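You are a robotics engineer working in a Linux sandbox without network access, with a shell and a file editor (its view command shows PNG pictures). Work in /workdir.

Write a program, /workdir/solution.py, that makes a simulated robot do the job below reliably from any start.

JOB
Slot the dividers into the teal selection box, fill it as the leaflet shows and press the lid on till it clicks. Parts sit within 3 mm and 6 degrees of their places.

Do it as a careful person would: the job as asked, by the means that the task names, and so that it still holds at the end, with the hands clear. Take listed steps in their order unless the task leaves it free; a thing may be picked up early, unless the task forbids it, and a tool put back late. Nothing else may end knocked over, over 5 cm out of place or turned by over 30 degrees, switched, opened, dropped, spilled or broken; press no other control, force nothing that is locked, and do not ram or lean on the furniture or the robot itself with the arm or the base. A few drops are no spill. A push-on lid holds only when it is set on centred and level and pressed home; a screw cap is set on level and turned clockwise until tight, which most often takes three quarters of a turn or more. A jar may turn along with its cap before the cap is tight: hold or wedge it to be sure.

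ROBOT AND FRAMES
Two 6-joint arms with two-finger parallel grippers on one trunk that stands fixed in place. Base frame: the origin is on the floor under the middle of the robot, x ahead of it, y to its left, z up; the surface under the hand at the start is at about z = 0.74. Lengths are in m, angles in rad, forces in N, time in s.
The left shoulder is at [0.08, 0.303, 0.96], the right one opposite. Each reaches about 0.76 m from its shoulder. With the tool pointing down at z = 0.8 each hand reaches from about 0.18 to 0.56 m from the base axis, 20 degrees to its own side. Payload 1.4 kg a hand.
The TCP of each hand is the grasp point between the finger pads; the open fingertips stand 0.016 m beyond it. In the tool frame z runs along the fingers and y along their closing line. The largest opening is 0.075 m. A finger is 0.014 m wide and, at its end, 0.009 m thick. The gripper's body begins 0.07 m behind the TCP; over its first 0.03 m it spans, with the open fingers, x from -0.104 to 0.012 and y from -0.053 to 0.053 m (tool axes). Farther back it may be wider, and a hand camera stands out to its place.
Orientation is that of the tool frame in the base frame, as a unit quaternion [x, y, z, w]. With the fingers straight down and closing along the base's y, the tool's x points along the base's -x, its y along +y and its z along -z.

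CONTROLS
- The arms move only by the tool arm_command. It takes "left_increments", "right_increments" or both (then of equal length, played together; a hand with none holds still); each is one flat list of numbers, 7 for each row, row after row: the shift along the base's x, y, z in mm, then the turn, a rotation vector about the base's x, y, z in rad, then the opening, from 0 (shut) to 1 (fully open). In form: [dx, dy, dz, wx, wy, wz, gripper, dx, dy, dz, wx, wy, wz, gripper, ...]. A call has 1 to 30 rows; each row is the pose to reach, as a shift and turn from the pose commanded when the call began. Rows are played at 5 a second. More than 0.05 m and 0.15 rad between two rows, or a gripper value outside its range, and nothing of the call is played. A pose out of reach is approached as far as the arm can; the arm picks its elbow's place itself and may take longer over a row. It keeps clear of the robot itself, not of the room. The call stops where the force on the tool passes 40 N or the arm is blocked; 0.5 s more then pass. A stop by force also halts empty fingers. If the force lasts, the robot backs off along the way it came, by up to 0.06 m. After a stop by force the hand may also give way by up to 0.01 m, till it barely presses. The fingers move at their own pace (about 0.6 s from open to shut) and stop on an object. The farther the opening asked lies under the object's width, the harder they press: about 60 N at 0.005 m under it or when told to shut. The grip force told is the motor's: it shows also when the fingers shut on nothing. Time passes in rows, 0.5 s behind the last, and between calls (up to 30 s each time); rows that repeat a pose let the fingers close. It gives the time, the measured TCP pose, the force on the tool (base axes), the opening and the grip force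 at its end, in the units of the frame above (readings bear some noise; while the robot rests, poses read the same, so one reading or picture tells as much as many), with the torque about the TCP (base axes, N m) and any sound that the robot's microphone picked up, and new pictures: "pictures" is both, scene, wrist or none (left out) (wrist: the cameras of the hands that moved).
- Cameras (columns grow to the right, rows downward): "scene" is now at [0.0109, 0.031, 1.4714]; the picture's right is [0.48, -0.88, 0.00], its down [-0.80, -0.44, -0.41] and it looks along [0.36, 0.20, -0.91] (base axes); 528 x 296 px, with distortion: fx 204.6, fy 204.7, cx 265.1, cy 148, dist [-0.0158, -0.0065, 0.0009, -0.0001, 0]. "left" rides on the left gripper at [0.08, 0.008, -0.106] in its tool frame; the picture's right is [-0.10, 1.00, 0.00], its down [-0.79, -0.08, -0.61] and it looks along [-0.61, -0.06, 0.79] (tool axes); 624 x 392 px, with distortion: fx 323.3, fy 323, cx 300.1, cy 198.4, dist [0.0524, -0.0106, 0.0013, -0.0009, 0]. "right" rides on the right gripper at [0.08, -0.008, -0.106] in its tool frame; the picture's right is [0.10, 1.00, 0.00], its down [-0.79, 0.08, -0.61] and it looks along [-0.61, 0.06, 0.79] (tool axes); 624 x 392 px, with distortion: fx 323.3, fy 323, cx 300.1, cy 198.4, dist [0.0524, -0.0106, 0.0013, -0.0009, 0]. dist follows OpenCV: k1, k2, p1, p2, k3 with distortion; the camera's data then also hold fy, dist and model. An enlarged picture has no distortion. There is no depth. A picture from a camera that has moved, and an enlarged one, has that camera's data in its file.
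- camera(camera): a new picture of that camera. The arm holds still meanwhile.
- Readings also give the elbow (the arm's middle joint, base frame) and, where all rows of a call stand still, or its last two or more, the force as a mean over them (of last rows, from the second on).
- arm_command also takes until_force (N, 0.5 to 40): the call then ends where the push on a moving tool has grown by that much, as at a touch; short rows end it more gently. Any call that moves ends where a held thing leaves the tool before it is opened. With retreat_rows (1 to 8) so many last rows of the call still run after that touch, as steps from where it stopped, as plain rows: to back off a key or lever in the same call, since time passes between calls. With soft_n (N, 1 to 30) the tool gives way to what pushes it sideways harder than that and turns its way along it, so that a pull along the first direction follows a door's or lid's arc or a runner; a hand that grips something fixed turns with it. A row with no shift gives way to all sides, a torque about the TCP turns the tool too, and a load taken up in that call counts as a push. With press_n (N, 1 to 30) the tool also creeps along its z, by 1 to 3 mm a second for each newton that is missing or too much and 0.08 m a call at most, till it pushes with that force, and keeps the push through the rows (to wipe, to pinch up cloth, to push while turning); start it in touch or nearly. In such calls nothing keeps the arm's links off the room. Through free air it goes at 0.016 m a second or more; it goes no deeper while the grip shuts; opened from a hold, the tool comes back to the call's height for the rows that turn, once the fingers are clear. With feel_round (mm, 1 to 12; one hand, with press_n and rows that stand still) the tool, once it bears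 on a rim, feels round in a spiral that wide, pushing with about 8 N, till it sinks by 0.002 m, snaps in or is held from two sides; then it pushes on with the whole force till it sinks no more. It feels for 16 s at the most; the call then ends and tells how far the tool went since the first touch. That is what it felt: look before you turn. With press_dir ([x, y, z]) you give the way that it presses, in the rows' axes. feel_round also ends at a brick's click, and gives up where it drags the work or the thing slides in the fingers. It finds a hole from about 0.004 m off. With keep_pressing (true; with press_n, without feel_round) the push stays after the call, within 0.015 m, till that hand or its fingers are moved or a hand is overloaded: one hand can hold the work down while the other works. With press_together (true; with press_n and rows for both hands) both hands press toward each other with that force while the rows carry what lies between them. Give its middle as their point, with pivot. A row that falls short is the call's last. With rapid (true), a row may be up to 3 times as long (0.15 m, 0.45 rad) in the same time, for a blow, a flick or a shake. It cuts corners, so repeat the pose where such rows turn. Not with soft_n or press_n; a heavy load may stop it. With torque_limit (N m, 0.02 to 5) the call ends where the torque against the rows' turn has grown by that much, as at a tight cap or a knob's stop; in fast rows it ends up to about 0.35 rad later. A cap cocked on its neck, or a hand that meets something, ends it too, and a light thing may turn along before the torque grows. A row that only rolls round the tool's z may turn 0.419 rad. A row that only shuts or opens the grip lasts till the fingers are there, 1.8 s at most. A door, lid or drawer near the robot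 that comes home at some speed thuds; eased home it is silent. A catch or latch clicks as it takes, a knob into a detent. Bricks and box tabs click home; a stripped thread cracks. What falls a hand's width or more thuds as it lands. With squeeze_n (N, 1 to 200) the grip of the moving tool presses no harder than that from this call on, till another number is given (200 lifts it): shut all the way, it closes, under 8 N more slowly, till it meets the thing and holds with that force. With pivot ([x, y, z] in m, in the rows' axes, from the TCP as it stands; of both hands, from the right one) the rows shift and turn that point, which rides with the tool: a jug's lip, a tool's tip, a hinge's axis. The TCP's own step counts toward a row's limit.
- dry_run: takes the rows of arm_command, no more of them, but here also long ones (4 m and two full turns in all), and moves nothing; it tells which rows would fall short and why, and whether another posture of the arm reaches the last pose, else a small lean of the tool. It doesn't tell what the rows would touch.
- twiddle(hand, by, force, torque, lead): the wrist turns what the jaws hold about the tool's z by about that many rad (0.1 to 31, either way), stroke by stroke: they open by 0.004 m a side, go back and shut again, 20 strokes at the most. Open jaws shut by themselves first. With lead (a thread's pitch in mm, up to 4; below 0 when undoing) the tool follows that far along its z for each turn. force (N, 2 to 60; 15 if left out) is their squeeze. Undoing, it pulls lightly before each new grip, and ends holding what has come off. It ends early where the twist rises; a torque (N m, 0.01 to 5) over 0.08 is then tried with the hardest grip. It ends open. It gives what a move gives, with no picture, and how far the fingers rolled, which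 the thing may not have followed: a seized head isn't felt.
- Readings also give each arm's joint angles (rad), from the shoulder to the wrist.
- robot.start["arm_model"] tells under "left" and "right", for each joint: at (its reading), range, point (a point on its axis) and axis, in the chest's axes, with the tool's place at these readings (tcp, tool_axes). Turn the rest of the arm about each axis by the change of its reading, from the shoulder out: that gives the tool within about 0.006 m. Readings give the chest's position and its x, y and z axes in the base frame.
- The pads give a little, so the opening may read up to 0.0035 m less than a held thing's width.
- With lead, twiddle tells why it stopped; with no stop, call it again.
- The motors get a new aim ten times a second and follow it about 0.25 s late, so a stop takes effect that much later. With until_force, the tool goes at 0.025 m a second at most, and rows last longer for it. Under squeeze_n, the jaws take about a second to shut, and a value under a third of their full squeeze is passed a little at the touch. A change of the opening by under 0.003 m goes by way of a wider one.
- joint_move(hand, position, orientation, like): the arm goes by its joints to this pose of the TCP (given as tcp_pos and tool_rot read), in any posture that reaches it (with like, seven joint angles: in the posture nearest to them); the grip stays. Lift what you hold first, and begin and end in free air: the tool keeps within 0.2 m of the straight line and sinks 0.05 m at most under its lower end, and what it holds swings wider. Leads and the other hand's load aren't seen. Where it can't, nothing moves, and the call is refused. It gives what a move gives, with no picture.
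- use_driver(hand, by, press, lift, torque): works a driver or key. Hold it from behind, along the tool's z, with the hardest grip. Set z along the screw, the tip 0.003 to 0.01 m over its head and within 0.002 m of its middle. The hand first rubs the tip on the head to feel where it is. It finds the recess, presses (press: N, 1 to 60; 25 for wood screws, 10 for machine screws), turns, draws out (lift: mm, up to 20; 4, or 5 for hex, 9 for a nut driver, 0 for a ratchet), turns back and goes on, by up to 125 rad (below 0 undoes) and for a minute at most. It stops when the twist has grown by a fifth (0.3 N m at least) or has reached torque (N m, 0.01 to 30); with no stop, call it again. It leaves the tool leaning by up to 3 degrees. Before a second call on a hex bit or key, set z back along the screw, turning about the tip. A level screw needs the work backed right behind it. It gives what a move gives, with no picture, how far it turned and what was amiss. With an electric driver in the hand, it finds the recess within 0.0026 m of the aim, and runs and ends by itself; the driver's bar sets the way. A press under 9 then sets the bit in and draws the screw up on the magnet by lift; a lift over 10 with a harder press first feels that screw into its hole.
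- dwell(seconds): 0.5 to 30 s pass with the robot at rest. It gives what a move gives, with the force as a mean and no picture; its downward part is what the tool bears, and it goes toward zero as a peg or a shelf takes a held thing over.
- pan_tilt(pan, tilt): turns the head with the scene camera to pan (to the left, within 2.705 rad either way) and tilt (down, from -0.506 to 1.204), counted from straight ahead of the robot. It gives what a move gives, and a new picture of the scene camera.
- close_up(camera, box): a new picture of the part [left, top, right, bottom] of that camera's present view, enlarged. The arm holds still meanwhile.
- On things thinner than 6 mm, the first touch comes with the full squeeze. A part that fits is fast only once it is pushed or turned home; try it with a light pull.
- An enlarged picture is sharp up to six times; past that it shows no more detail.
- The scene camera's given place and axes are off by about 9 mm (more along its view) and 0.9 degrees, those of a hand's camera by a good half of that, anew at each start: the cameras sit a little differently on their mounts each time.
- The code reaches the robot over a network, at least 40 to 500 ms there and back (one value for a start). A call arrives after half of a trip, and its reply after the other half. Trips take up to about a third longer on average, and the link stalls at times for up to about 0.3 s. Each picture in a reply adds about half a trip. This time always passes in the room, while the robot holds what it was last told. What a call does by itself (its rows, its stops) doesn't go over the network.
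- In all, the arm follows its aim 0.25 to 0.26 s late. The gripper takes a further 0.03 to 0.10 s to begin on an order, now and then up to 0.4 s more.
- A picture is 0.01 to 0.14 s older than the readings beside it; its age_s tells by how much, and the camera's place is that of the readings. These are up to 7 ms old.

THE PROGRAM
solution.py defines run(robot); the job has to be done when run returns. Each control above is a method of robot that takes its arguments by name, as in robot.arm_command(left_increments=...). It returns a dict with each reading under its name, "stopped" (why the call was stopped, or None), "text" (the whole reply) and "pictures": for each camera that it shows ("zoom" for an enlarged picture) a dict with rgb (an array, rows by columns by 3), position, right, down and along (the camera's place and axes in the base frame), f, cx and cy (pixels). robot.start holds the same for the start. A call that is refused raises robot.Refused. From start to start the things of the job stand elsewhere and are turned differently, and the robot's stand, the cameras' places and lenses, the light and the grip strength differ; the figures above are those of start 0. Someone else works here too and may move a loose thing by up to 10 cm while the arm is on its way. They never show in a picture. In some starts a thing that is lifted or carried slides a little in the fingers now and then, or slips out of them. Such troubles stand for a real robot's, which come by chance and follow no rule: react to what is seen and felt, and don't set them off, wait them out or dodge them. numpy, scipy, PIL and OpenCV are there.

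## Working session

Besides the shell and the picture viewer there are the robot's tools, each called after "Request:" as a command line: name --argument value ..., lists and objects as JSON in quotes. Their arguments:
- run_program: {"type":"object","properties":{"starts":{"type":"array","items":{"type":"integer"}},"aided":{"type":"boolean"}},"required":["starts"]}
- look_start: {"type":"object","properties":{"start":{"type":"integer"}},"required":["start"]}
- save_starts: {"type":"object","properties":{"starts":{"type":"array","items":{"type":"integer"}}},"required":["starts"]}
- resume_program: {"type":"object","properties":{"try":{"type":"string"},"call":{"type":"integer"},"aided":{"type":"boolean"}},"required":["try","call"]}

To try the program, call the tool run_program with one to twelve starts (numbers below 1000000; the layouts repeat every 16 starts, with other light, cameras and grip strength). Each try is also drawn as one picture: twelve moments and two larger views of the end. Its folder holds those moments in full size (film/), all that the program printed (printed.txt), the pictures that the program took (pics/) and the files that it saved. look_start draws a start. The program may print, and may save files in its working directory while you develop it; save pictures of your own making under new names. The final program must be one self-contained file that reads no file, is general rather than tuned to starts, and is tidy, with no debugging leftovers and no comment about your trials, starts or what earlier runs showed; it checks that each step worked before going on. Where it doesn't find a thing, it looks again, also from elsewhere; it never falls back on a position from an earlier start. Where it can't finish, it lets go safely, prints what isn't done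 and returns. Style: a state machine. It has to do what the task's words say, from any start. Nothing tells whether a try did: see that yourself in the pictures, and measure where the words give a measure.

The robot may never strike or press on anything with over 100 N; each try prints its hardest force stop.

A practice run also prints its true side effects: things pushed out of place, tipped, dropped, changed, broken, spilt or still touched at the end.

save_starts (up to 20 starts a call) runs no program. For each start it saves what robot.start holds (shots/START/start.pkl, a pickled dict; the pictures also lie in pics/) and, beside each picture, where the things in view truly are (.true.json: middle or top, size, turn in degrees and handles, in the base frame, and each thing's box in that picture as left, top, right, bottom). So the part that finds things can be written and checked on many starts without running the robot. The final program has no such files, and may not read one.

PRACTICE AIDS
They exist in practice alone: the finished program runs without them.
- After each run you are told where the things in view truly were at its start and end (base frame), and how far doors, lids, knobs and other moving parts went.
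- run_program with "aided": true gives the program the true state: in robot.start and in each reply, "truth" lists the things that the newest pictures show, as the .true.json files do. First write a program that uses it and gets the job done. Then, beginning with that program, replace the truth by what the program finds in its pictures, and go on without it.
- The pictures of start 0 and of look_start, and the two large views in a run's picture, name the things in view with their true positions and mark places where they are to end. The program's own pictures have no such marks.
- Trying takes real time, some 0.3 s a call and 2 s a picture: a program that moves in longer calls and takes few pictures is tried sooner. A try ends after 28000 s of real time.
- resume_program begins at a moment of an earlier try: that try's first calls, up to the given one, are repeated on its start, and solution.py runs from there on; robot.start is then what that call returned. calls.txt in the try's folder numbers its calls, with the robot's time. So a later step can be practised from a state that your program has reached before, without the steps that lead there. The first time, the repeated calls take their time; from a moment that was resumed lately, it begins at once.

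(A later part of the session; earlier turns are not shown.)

View /workdir/w/ov0.png

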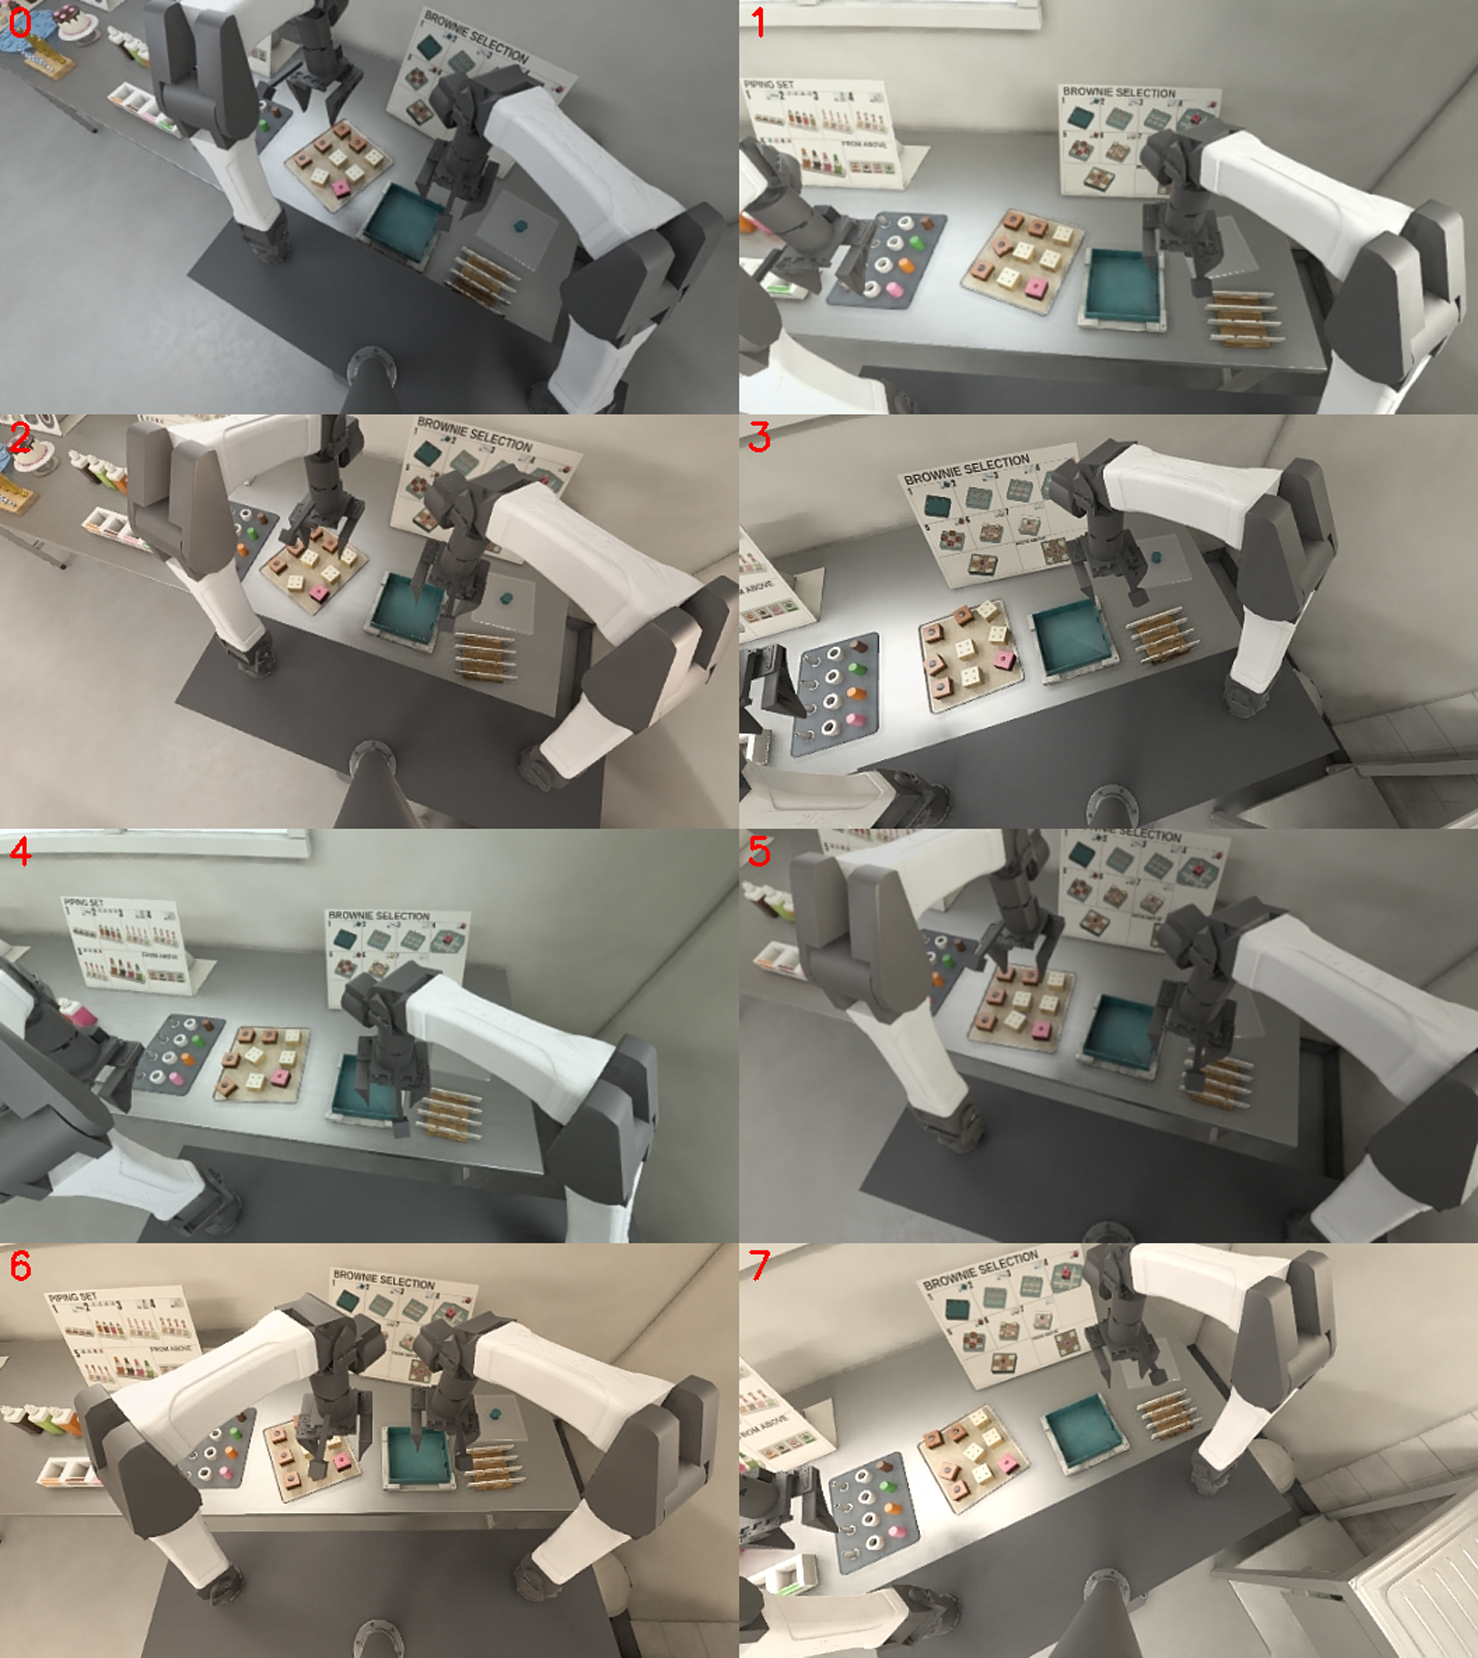

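View /workdir/w/ov1.png

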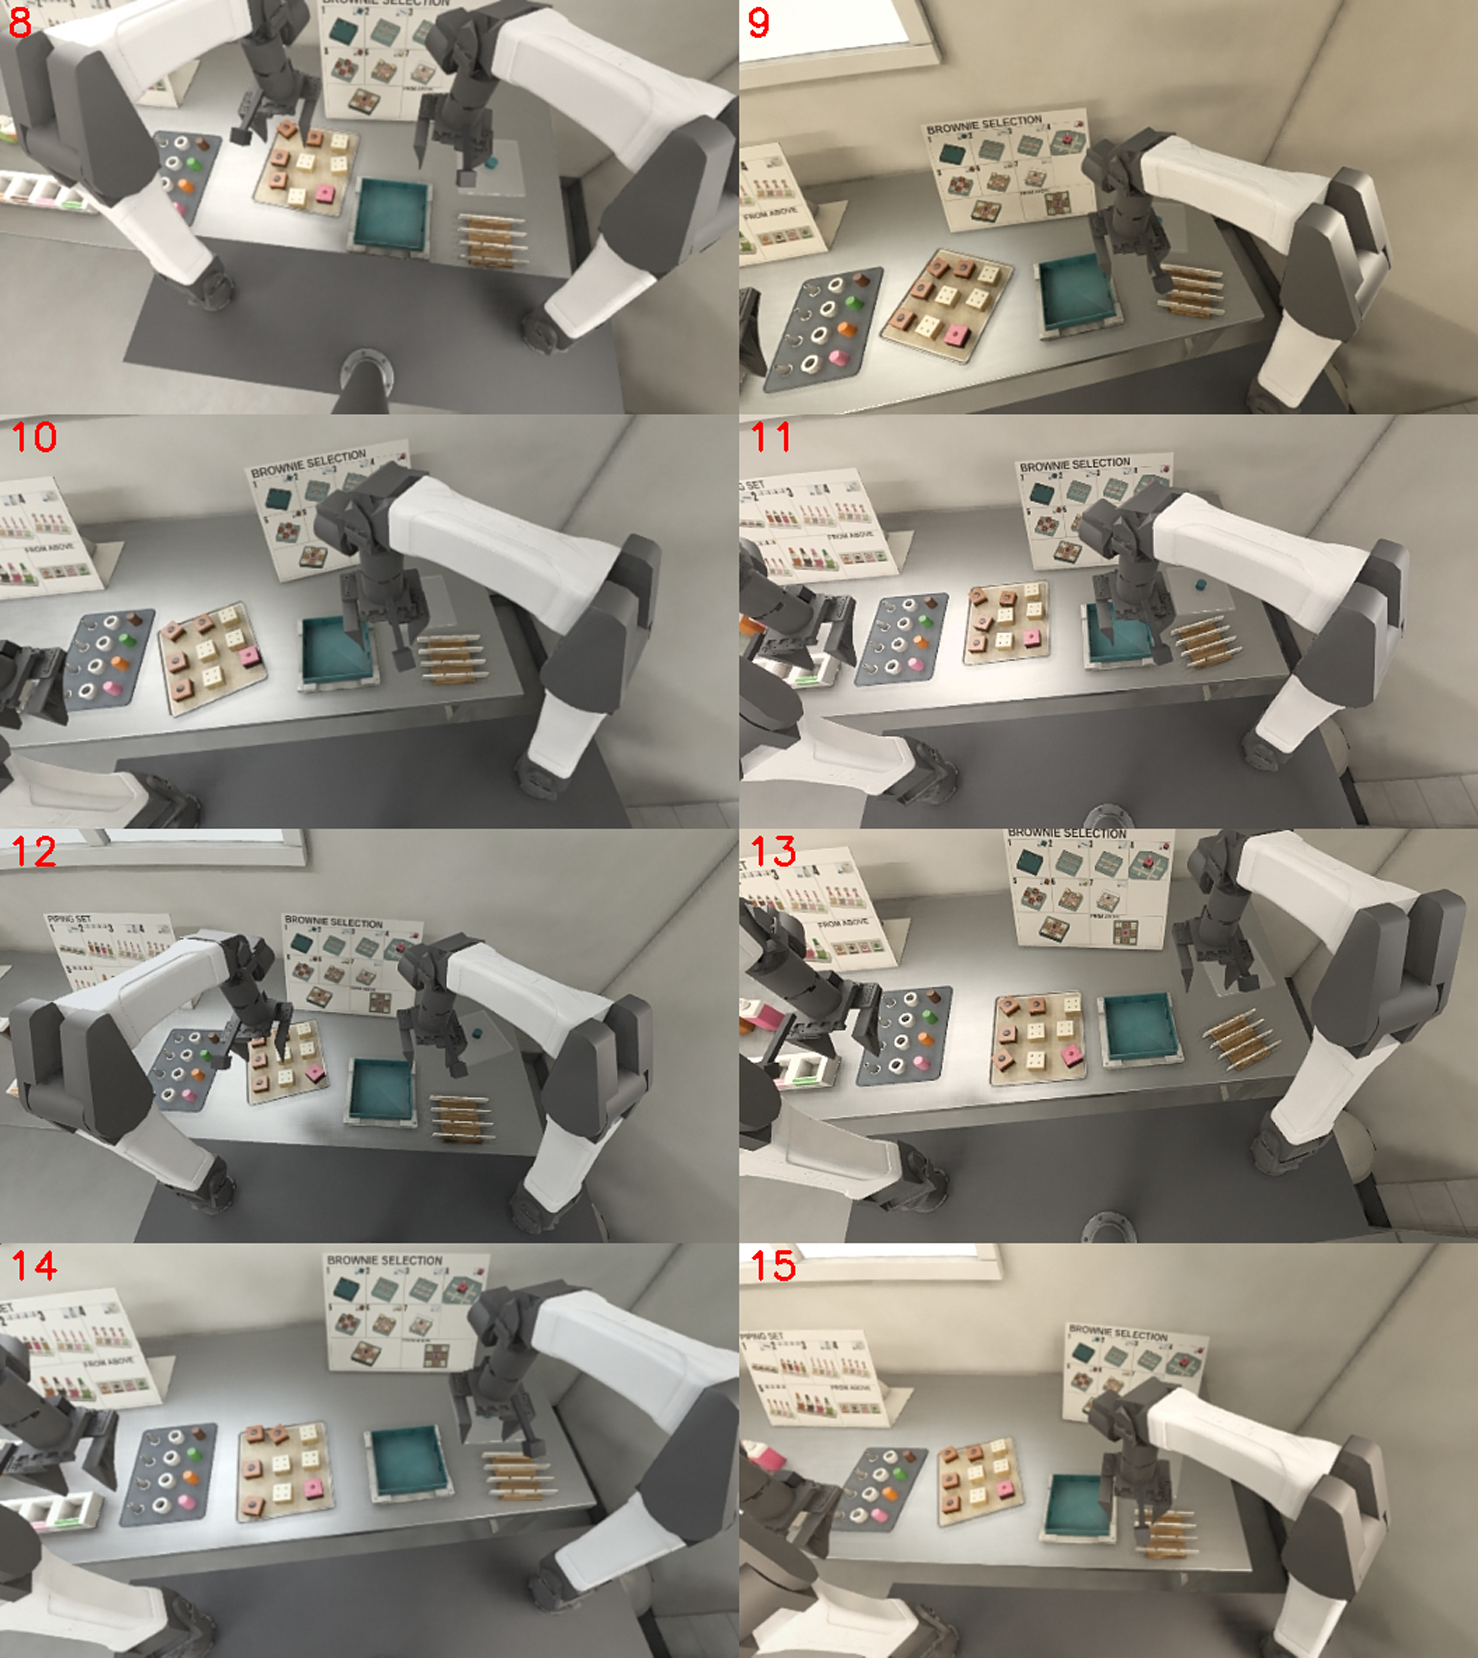

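```bash
cd /workdir; cat > solution.py <<'E'
import numpy as np, json
def run(robot):
    s=robot.start
    print(s.keys()); print(json.dumps(s.get('truth'))[:6000])
    r=robot.pan_tilt(pan=0.0,tilt=0.75)
    print(r['text'])
    p=r['pictures']['scene']
    def px(P):
        d=np.array(P)-p['position']; z=d@p['along']
        return p['cx']+p['f']*(d@p['right'])/z, p['cy']+p['f']*(d@p['down'])/z
    u,v=px([0.72,0.0,0.86])
    r=robot.close_up(camera='scene',box=[int(u-90),int(v-60),int(u+90),int(v+60)])
    print(r['text']); print({k:(v if k!='rgb' else v.shape) for k,v in r['pictures']['zoom'].items()})
    for dx in(-35,35):
        for dy in(-25,20):
            r=robot.close_up(camera='scene',box=[int(u+dx-44),int(v+dy-25),int(u+dx+44),int(v+dy+25)])
    print({k:(v if k!='rgb' else v.shape) for k,v in r['pictures']['zoom'].items()})
E
```

```text
(no output)
```

Request:
run_program --starts '[14]' --aided true

```text
start 14: the program ran to its end; ended at 2 s after 6 calls; force stops 0; side effects: none; picture: runs/003_start14/film.png
truly, at the start (base frame, m): 
truly, at the end (base frame, m): 
dict_keys(['stopped', 'text', 'clock', 'left_tcp_pos', 'left_tool_rot', 'left_contact_force', 'left_ft_torque', 'left_grip_width', 'left_finger_force', 'left_joint angles', 'left_elbow', 'right_tcp_pos', 'right_tool_rot', 'right_contact_force', 'right_ft_torque', 'right_grip_width', 'right_finger_force', 'right_joint angles', 'right_elbow', 'chest position', 'chest axes', 'head pan, tilt', 'truth', 'pictures', 'arm_model'])
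[]
clock: 1.3
left_tcp_pos: [0.281, 0.4351, 1.0086]
left_tool_rot: [-0.006, 1.0, 0.002, -0.008]
left_contact_force: [0.5, 0.8, -0.2]
left_ft_torque: [0.03, 0.01, 0.03]
left_grip_width: 0.0748
left_finger_force: 0.0
left_joint angles: [-0.468, 0.113, 0.0, 1.595, 1.447, 1.581, -0.456]
left_elbow: [0.1091, 0.3215, 1.2218]
right_tcp_pos: [0.321, -0.2312, 0.964]
right_tool_rot: [-0.003, 1.0, 0.005, 0.005]
right_contact_force: [-0.2, 0.0, 0.3]
right_ft_torque: [0.01, -0.02, 0.0]
right_grip_width: 0.075
right_finger_force: 0.1
right_joint angles: [0.218, 0.145, 0.0, 1.731, 1.253, 1.562, 0.213]
right_elbow: [0.1189, -0.2874, 1.2184]
chest position: [-0.0002, 0.0, 0.96]
chest axes: [[1.0, 0.0, 0.0], [0.0, 1.0, 0.0], [0.0, 0.0, 1.0]]
head pan, tilt: [0.0, 0.752]
2.46 times; it has an f, cx and cy of its own
{'position': array([0.0462, 0.    , 1.503 ]), 'right': array([ 5.e-04, -1.e+00,  0.e+00]), 'down': array([-6.830e-01, -3.000e-04, -7.304e-01]), 'along': array([ 7.304e-01,  3.000e-04, -6.830e-01]), 'f': 570.1, 'cx': 264.1, 'cy': 143.3, 'age_s': 0.109, 'rgb': (296, 528, 3)}
{'position': array([0.0462, 0.    , 1.503 ]), 'right': array([ 5.e-04, -1.e+00,  0.e+00]), 'down': array([-6.830e-01, -3.000e-04, -7.304e-01]), 'along': array([ 7.304e-01,  4.000e-04, -6.830e-01]), 'f': 1371.2, 'cx': 56.8, 'cy': 17.6, 'age_s': 0.129, 'rgb': (296, 528, 3)}
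```

```bash
cd /workdir; find runs/003_start14 -type f; cat runs/003_start14/calls.txt; python3 - <<'E'
import cv2,glob,numpy as np
fs=sorted(glob.glob('/workdir/runs/003_start14/pics/*zoom*.png')); print(fs)
ims=[cv2.imread(f) for f in fs]
cv2.imwrite('/workdir/w/a.png',cv2.resize(np.vstack([np.hstack([ims[1],ims[3]]),np.hstack([ims[2],ims[4]]),np.hstack([ims[0],ims[0]])]),None,fx=1.5,fy=1.5,interpolation=cv2.INTER_CUBIC))
E
```

```text
runs/003_start14/film/03_1s.png
runs/003_start14/film/01_0s.png
runs/003_start14/film/06_1s.png
runs/003_start14/film/08_1s.png
runs/003_start14/film/09_2s.png
runs/003_start14/film/05_1s.png
runs/003_start14/film/04_1s.png
runs/003_start14/film/02_0s.png
runs/003_start14/film/00_0s.png
runs/003_start14/film/07_1s.png
runs/003_start14/film/10_2s.png
runs/003_start14/film/11_2s.png
runs/003_start14/calls.txt
runs/003_start14/solution.py
runs/003_start14/printed.txt
runs/003_start14/pics/001_scene.png
runs/003_start14/pics/004_zoom.png
runs/003_start14/pics/000_scene.png
runs/003_start14/pics/003_zoom.json
runs/003_start14/pics/005_zoom.png
runs/003_start14/pics/000_left.json
runs/003_start14/pics/000_left.png
runs/003_start14/pics/002_zoom.json
runs/003_start14/pics/000_scene.json
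runs/003_start14/pics/000_right.png
runs/003_start14/pics/006_zoom.json
runs/003_start14/pics/006_zoom.png
runs/003_start14/pics/004_zoom.json
runs/003_start14/pics/003_zoom.png
runs/003_start14/pics/002_zoom.png
runs/003_start14/pics/005_zoom.json
runs/003_start14/pics/001_scene.json
runs/003_start14/pics/000_right.json
runs/003_start14/film.png
1 1.3 s pan_tilt
2 1.4 s close_up
3 1.4 s close_up
4 1.5 s close_up
5 1.6 s close_up
6 1.7 s close_up
['/workdir/runs/003_start14/pics/002_zoom.png', '/workdir/runs/003_start14/pics/003_zoom.png', '/workdir/runs/003_start14/pics/004_zoom.png', '/workdir/runs/003_start14/pics/005_zoom.png', '/workdir/runs/003_start14/pics/006_zoom.png']
```

View /workdir/w/a.png

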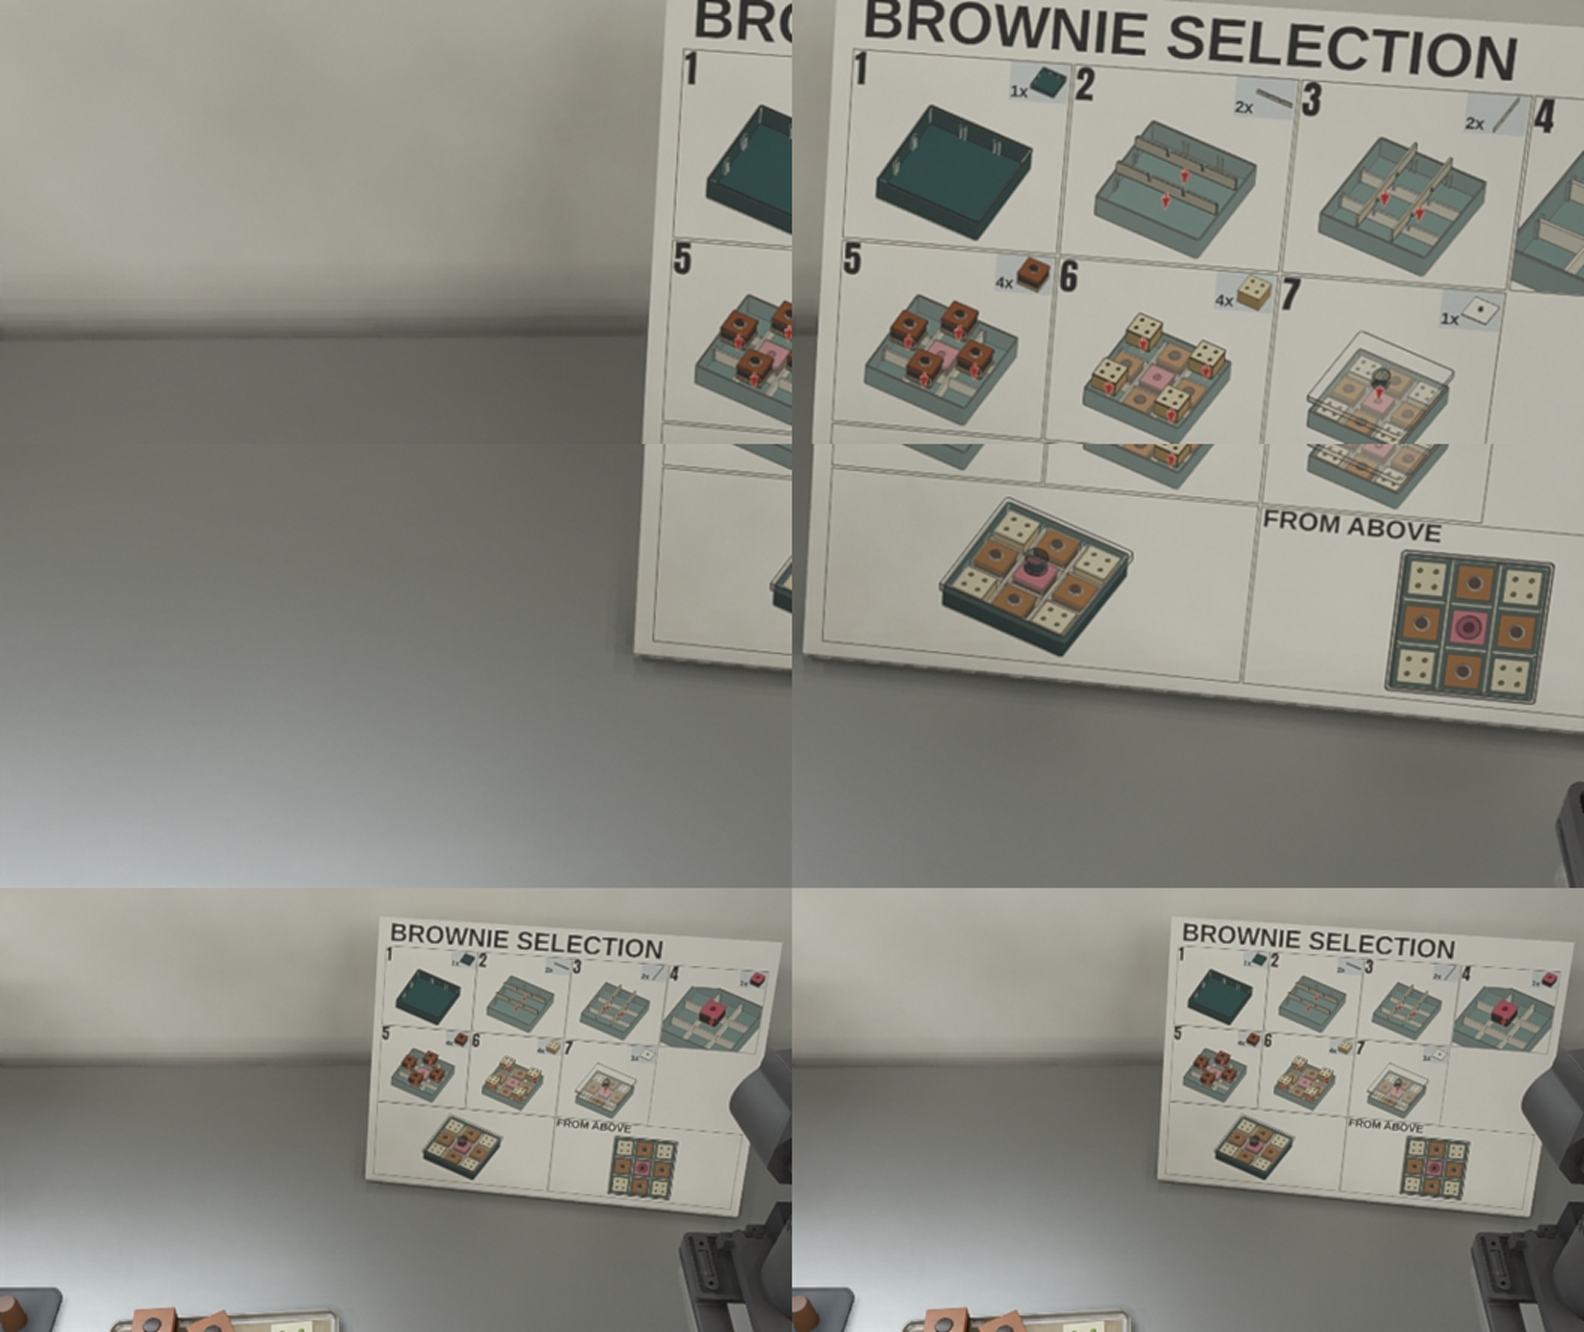

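```bash
cd /workdir; cat > w/lib0.py <<'E'
import numpy as np, json, pickle, cv2
from scipy.spatial.transform import Rotation as Rot
np.set_printoptions(precision=4,suppress=True,linewidth=160)
def down(yaw=0.0,pitch=0.0):
    return Rot.from_euler('z',yaw,degrees=True).as_matrix()@Rot.from_euler('y',pitch,degrees=True).as_matrix()@np.diag([-1.,1,-1])
class X:
    def __init__(s,robot):
        s.r=robot; s.last=robot.start; s.g={'left':1.0,'right':1.0}; s.log=[]
    def keep(s,r,tag=''):
        s.last=r; s.log.append((tag,r)); return r
    def pose(s,h):
        return np.array(s.last[h+'_tcp_pos']),Rot.from_quat(s.last[h+'_tool_rot']).as_matrix()
    def rel(s,h,d,w=(0,0,0),g=None,n=None,hold=0,**kw):
        d=np.array(d,float); w=np.array(w,float)
        if g is not None: s.g[h]=g
        n=n or max(1,int(np.ceil(max(np.linalg.norm(d)/0.03,np.linalg.norm(w)/0.12))))
        rows=[]
        for k in list(range(1,n+1))+[n]*hold:
            rows+=list(d*1000*k/n)+list(w*k/n)+[s.g[h]]
        kw.setdefault('pictures','none')
        return s.keep(s.r.arm_command(**{h+'_increments':[float(x) for x in rows]},**kw))
    def go(s,h,p,R,it=2,**kw):
        for i in range(it):
            p0,R0=s.pose(h)
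            r=s.rel(h,np.array(p)-p0,Rot.from_matrix(R@R0.T).as_rotvec(),**kw)
            p0,R0=s.pose(h)
            print('go',h,'err mm',(p0-p)*1000,'deg',np.degrees(Rot.from_matrix(R0@R.T).as_rotvec()),r['stopped'],r[h+'_contact_force'])
        return r
    def pic(s,c,tag=''):
        r=s.r.camera(camera=c); s.log.append((tag,dict(s.last,**r))); return r['pictures'][c]
    def zoom(s,c,box,tag=''):
        r=s.r.close_up(camera=c,box=[int(b) for b in box]); s.log.append((tag,dict(s.last,**r))); return r['pictures']['zoom']
    def save(s):
        pickle.dump([(t,r) for t,r in s.log],open('log.pkl','wb'))
def px(p,P):
    d=np.array(P)-p['position']; z=d@p['along']
    return p['cx']+p['f']*(d@p['right'])/z, p['cy']+p['f']*(d@p['down'])/z
E
cat w/lib0.py > solution.py; cat >> solution.py <<'E'
def run(robot):
    x=X(robot)
    r=x.go('right',[0.36,-0.015,0.88],down(0)); print(r['text'])
    r=robot.camera(camera='right'); print(r['text'], r.keys())
    for b in ([0,0,312,196],[312,0,624,196],[156,0,468,196],[156,150,468,346]): x.zoom('right',b)
    x.go('right',[0.36,-0.015,0.88],down(0,20))
    x.pic('right')
    for b in ([0,0,312,196],[312,0,624,196],[156,0,468,196],[156,150,468,346]): x.zoom('right',b)
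    x.go('right',[0.39,-0.28,0.84],down(0,0))
    x.pic('right')
    for b in ([0,0,312,196],[312,0,624,196],[156,0,468,196],[156,150,468,346]): x.zoom('right',b)
    x.go('right',[0.54,-0.245,0.84],down(0,0))
    x.pic('right')
    for b in ([0,0,312,196],[312,0,624,196],[156,0,468,196],[156,150,468,346]): x.zoom('right',b)
    x.save()
E
```

```text
(no output)
```

Request:
run_program --starts '[1]' --aided true

```text
start 1: the program ran to its end; ended at 15 s after 28 calls; force stops 0; side effects: none; picture: runs/004_start1/film.png
truly, at the start (base frame, m): cream divider middle [0.285, -0.28, 0.759], turned -89.0 degrees; cream divider middle [0.318, -0.279, 0.759], turned -89.0 degrees; cream divider middle [0.351, -0.279, 0.759], turned -89.0 degrees; cream divider middle [0.384, -0.278, 0.759], turned -89.0 degrees; raspberry brownie middle [0.369, 0.183, 0.759], turned -102.0 degrees; toffee brownie middle [0.407, 0.32, 0.759], turned -109.0 degrees; toffee brownie middle [0.474, 0.29, 0.759], turned -138.0 degrees; toffee brownie middle [0.553, 0.28, 0.759], turned -107.0 degrees; toffee brownie middle [0.535, 0.212, 0.759], turned -102.0 degrees; pistachio blondie middle [0.388, 0.252, 0.759], turned -109.0 degrees; pistachio blondie middle [0.461, 0.232, 0.759], turned -104.0 degrees; pistachio blondie middle [0.443, 0.163, 0.759], turned -107.0 degrees; pistachio blondie middle [0.516, 0.143, 0.759], turned -102.0 degrees; clear lid middle [0.52, -0.245, 0.756], turned -165.0 degrees; pink tip cover middle [0.346, 0.51, 0.761], turned -90.0 degrees; teal selection box middle [0.39, -0.015, 0.765], turned -90.0 degrees
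truly, at the end (base frame, m): cream divider middle [0.285, -0.28, 0.759], turned -89.0 degrees; cream divider middle [0.318, -0.279, 0.759], turned -89.0 degrees; cream divider middle [0.351, -0.279, 0.759], turned -89.0 degrees; cream divider middle [0.384, -0.278, 0.759], turned -89.0 degrees; raspberry brownie middle [0.369, 0.183, 0.759], turned -102.0 degrees; toffee brownie middle [0.407, 0.32, 0.759], turned -109.0 degrees; toffee brownie middle [0.474, 0.29, 0.759], turned -138.0 degrees; toffee brownie middle [0.553, 0.28, 0.759], turned -107.0 degrees; toffee brownie middle [0.535, 0.212, 0.759], turned -102.0 degrees; pistachio blondie middle [0.388, 0.252, 0.759], turned -109.0 degrees; pistachio blondie middle [0.461, 0.232, 0.759], turned -104.0 degrees; pistachio blondie middle [0.443, 0.163, 0.759], turned -107.0 degrees; pistachio blondie middle [0.516, 0.143, 0.759], turned -102.0 degrees; clear lid middle [0.52, -0.245, 0.756], turned -165.0 degrees; pink tip cover middle [0.346, 0.51, 0.761], turned -90.0 degrees; white screw ring middle [0.346, 0.57, 0.753], turned -90.0 degrees
go right err mm [-7.1 -7.   4.1] deg [0.1146 1.375  0.8021] None [-8.3, -8.2, -1.5]
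go right err mm [0.8 0.9 2.1] deg [ 0.3438  0.1146 -0.4584] None [-8.5, -8.6, -1.3]
clock: 2.5
left_tcp_pos: [0.2564, 0.4722, 0.9594]
left_tool_rot: [-0.007, 1.0, -0.001, -0.005]
left_contact_force: [0.0, -0.7, 0.0]
left_ft_torque: [-0.03, -0.01, 0.02]
left_grip_width: 0.0752
left_finger_force: 0.1
left_joint angles: [-0.62, 0.103, 0.0, 1.799, 1.248, 1.576, -0.606]
left_elbow: [0.0973, 0.3238, 1.2258]
right_tcp_pos: [0.3608, -0.0141, 0.8821]
right_tool_rot: [0.004, 1.0, 0.003, -0.001]
right_contact_force: [-8.5, -8.6, -1.3]
right_ft_torque: [0.03, 0.16, 0.06]
right_grip_width: 0.0749
right_finger_force: 0.1
right_joint angles: [0.689, 0.735, 0.0, 1.208, 1.196, 1.566, 0.698]
right_elbow: [0.2101, -0.1743, 1.1551]
right joints allow a turn about the tool's z of: [1.222, -2.793]
chest position: [-0.0, -0.0, 0.9601]
chest axes: [[1.0, 0.0, 0.0], [0.0, 1.0, 0.0], [0.0, 0.0, 1.0]]
head pan, tilt: [0.072, 0.913]
taken dict_keys(['stopped', 'text', 'taken', 'truth', 'pictures'])
go right err mm [11.9  8.1 -5.4] deg [-0.1395 -9.092  -0.7911] None [-12.9, -8.1, -2.9]
go right err mm [11.1  9.7 -4.8] deg [ 0.5051 -8.7498 -0.4385] None [-10.1, -6.2, -1.7]
go right err mm [-13.7  -0.3  -8.6] deg [ 0.1147  6.1938 -1.8352] None [9.4, 1.1, -2.6]
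go right err mm [ 0.5 -1.1  1.5] deg [ 0.2292 -0.2292  0.573 ] None [8.4, 0.0, 0.1]
go right err mm [19.2 -3.8 14.6] deg [ 0.5734 -6.7661  1.6055] None [-8.7, -1.8, 0.3]
go right err mm [29.4 -1.   0.7] deg [ 0.5736 -8.4896  0.6883] None [-10.8, -1.9, -1.7]
```

```bash
cd /workdir; ls runs/004_start1 runs/004_start1/pics; cat > w/mont.py <<'E'
import cv2,sys,numpy as np
def mont(fs,out,cols=2,scale=1.0,label=True):
    ims=[cv2.imread(f) if isinstance(f,str) else f for f in fs]
    H=max(i.shape[0] for i in ims); W=max(i.shape[1] for i in ims)
    t=[]
    for f,i in zip(fs,ims):
        c=np.zeros((H,W,3),np.uint8); c[:i.shape[0],:i.shape[1]]=i
        if label and isinstance(f,str): cv2.putText(c,f.split('/')[-1][:-4],(3,14),0,0.5,(0,0,255),1)
        t.append(c)
    while len(t)%cols: t.append(np.zeros((H,W,3),np.uint8))
    m=np.vstack([np.hstack(t[r:r+cols]) for r in range(0,len(t),cols)])
    if scale!=1: m=cv2.resize(m,None,fx=scale,fy=scale,interpolation=cv2.INTER_CUBIC if scale>1 else cv2.INTER_AREA)
    cv2.imwrite(out,m)
if __name__=='__main__':
    mont(sys.argv[4:],sys.argv[1],int(sys.argv[2]),float(sys.argv[3]))
E
cd runs/004_start1/pics; python3 /workdir/w/mont.py /workdir/w/a.png 3 1 $(ls *.png | grep -v 000_ | head -10);  python3 /workdir/w/mont.py /workdir/w/b.png 3 1 $(ls *.png | grep -v 000_ | tail -10)
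```

```text
runs/004_start1:
calls.txt
film
film.png
log.pkl
pics
printed.txt
solution.py

runs/004_start1/pics:
000_left.json
000_left.png
000_right.json
000_right.png
000_scene.json
000_scene.png
003_right.json
003_right.png
004_zoom.json
004_zoom.png
005_zoom.json
005_zoom.png
006_zoom.json
006_zoom.png
007_zoom.json
007_zoom.png
011_right.json
011_right.png
012_zoom.json
012_zoom.png
013_zoom.json
013_zoom.png
014_zoom.json
014_zoom.png
015_zoom.json
015_zoom.png
018_right.json
018_right.png
019_zoom.json
019_zoom.png
020_zoom.json
020_zoom.png
021_zoom.json
021_zoom.png
023_zoom.json
023_zoom.png
026_right.json
026_right.png
027_zoom.json
027_zoom.png
028_zoom.json
028_zoom.png
029_zoom.json
029_zoom.png
030_zoom.json
030_zoom.png
```

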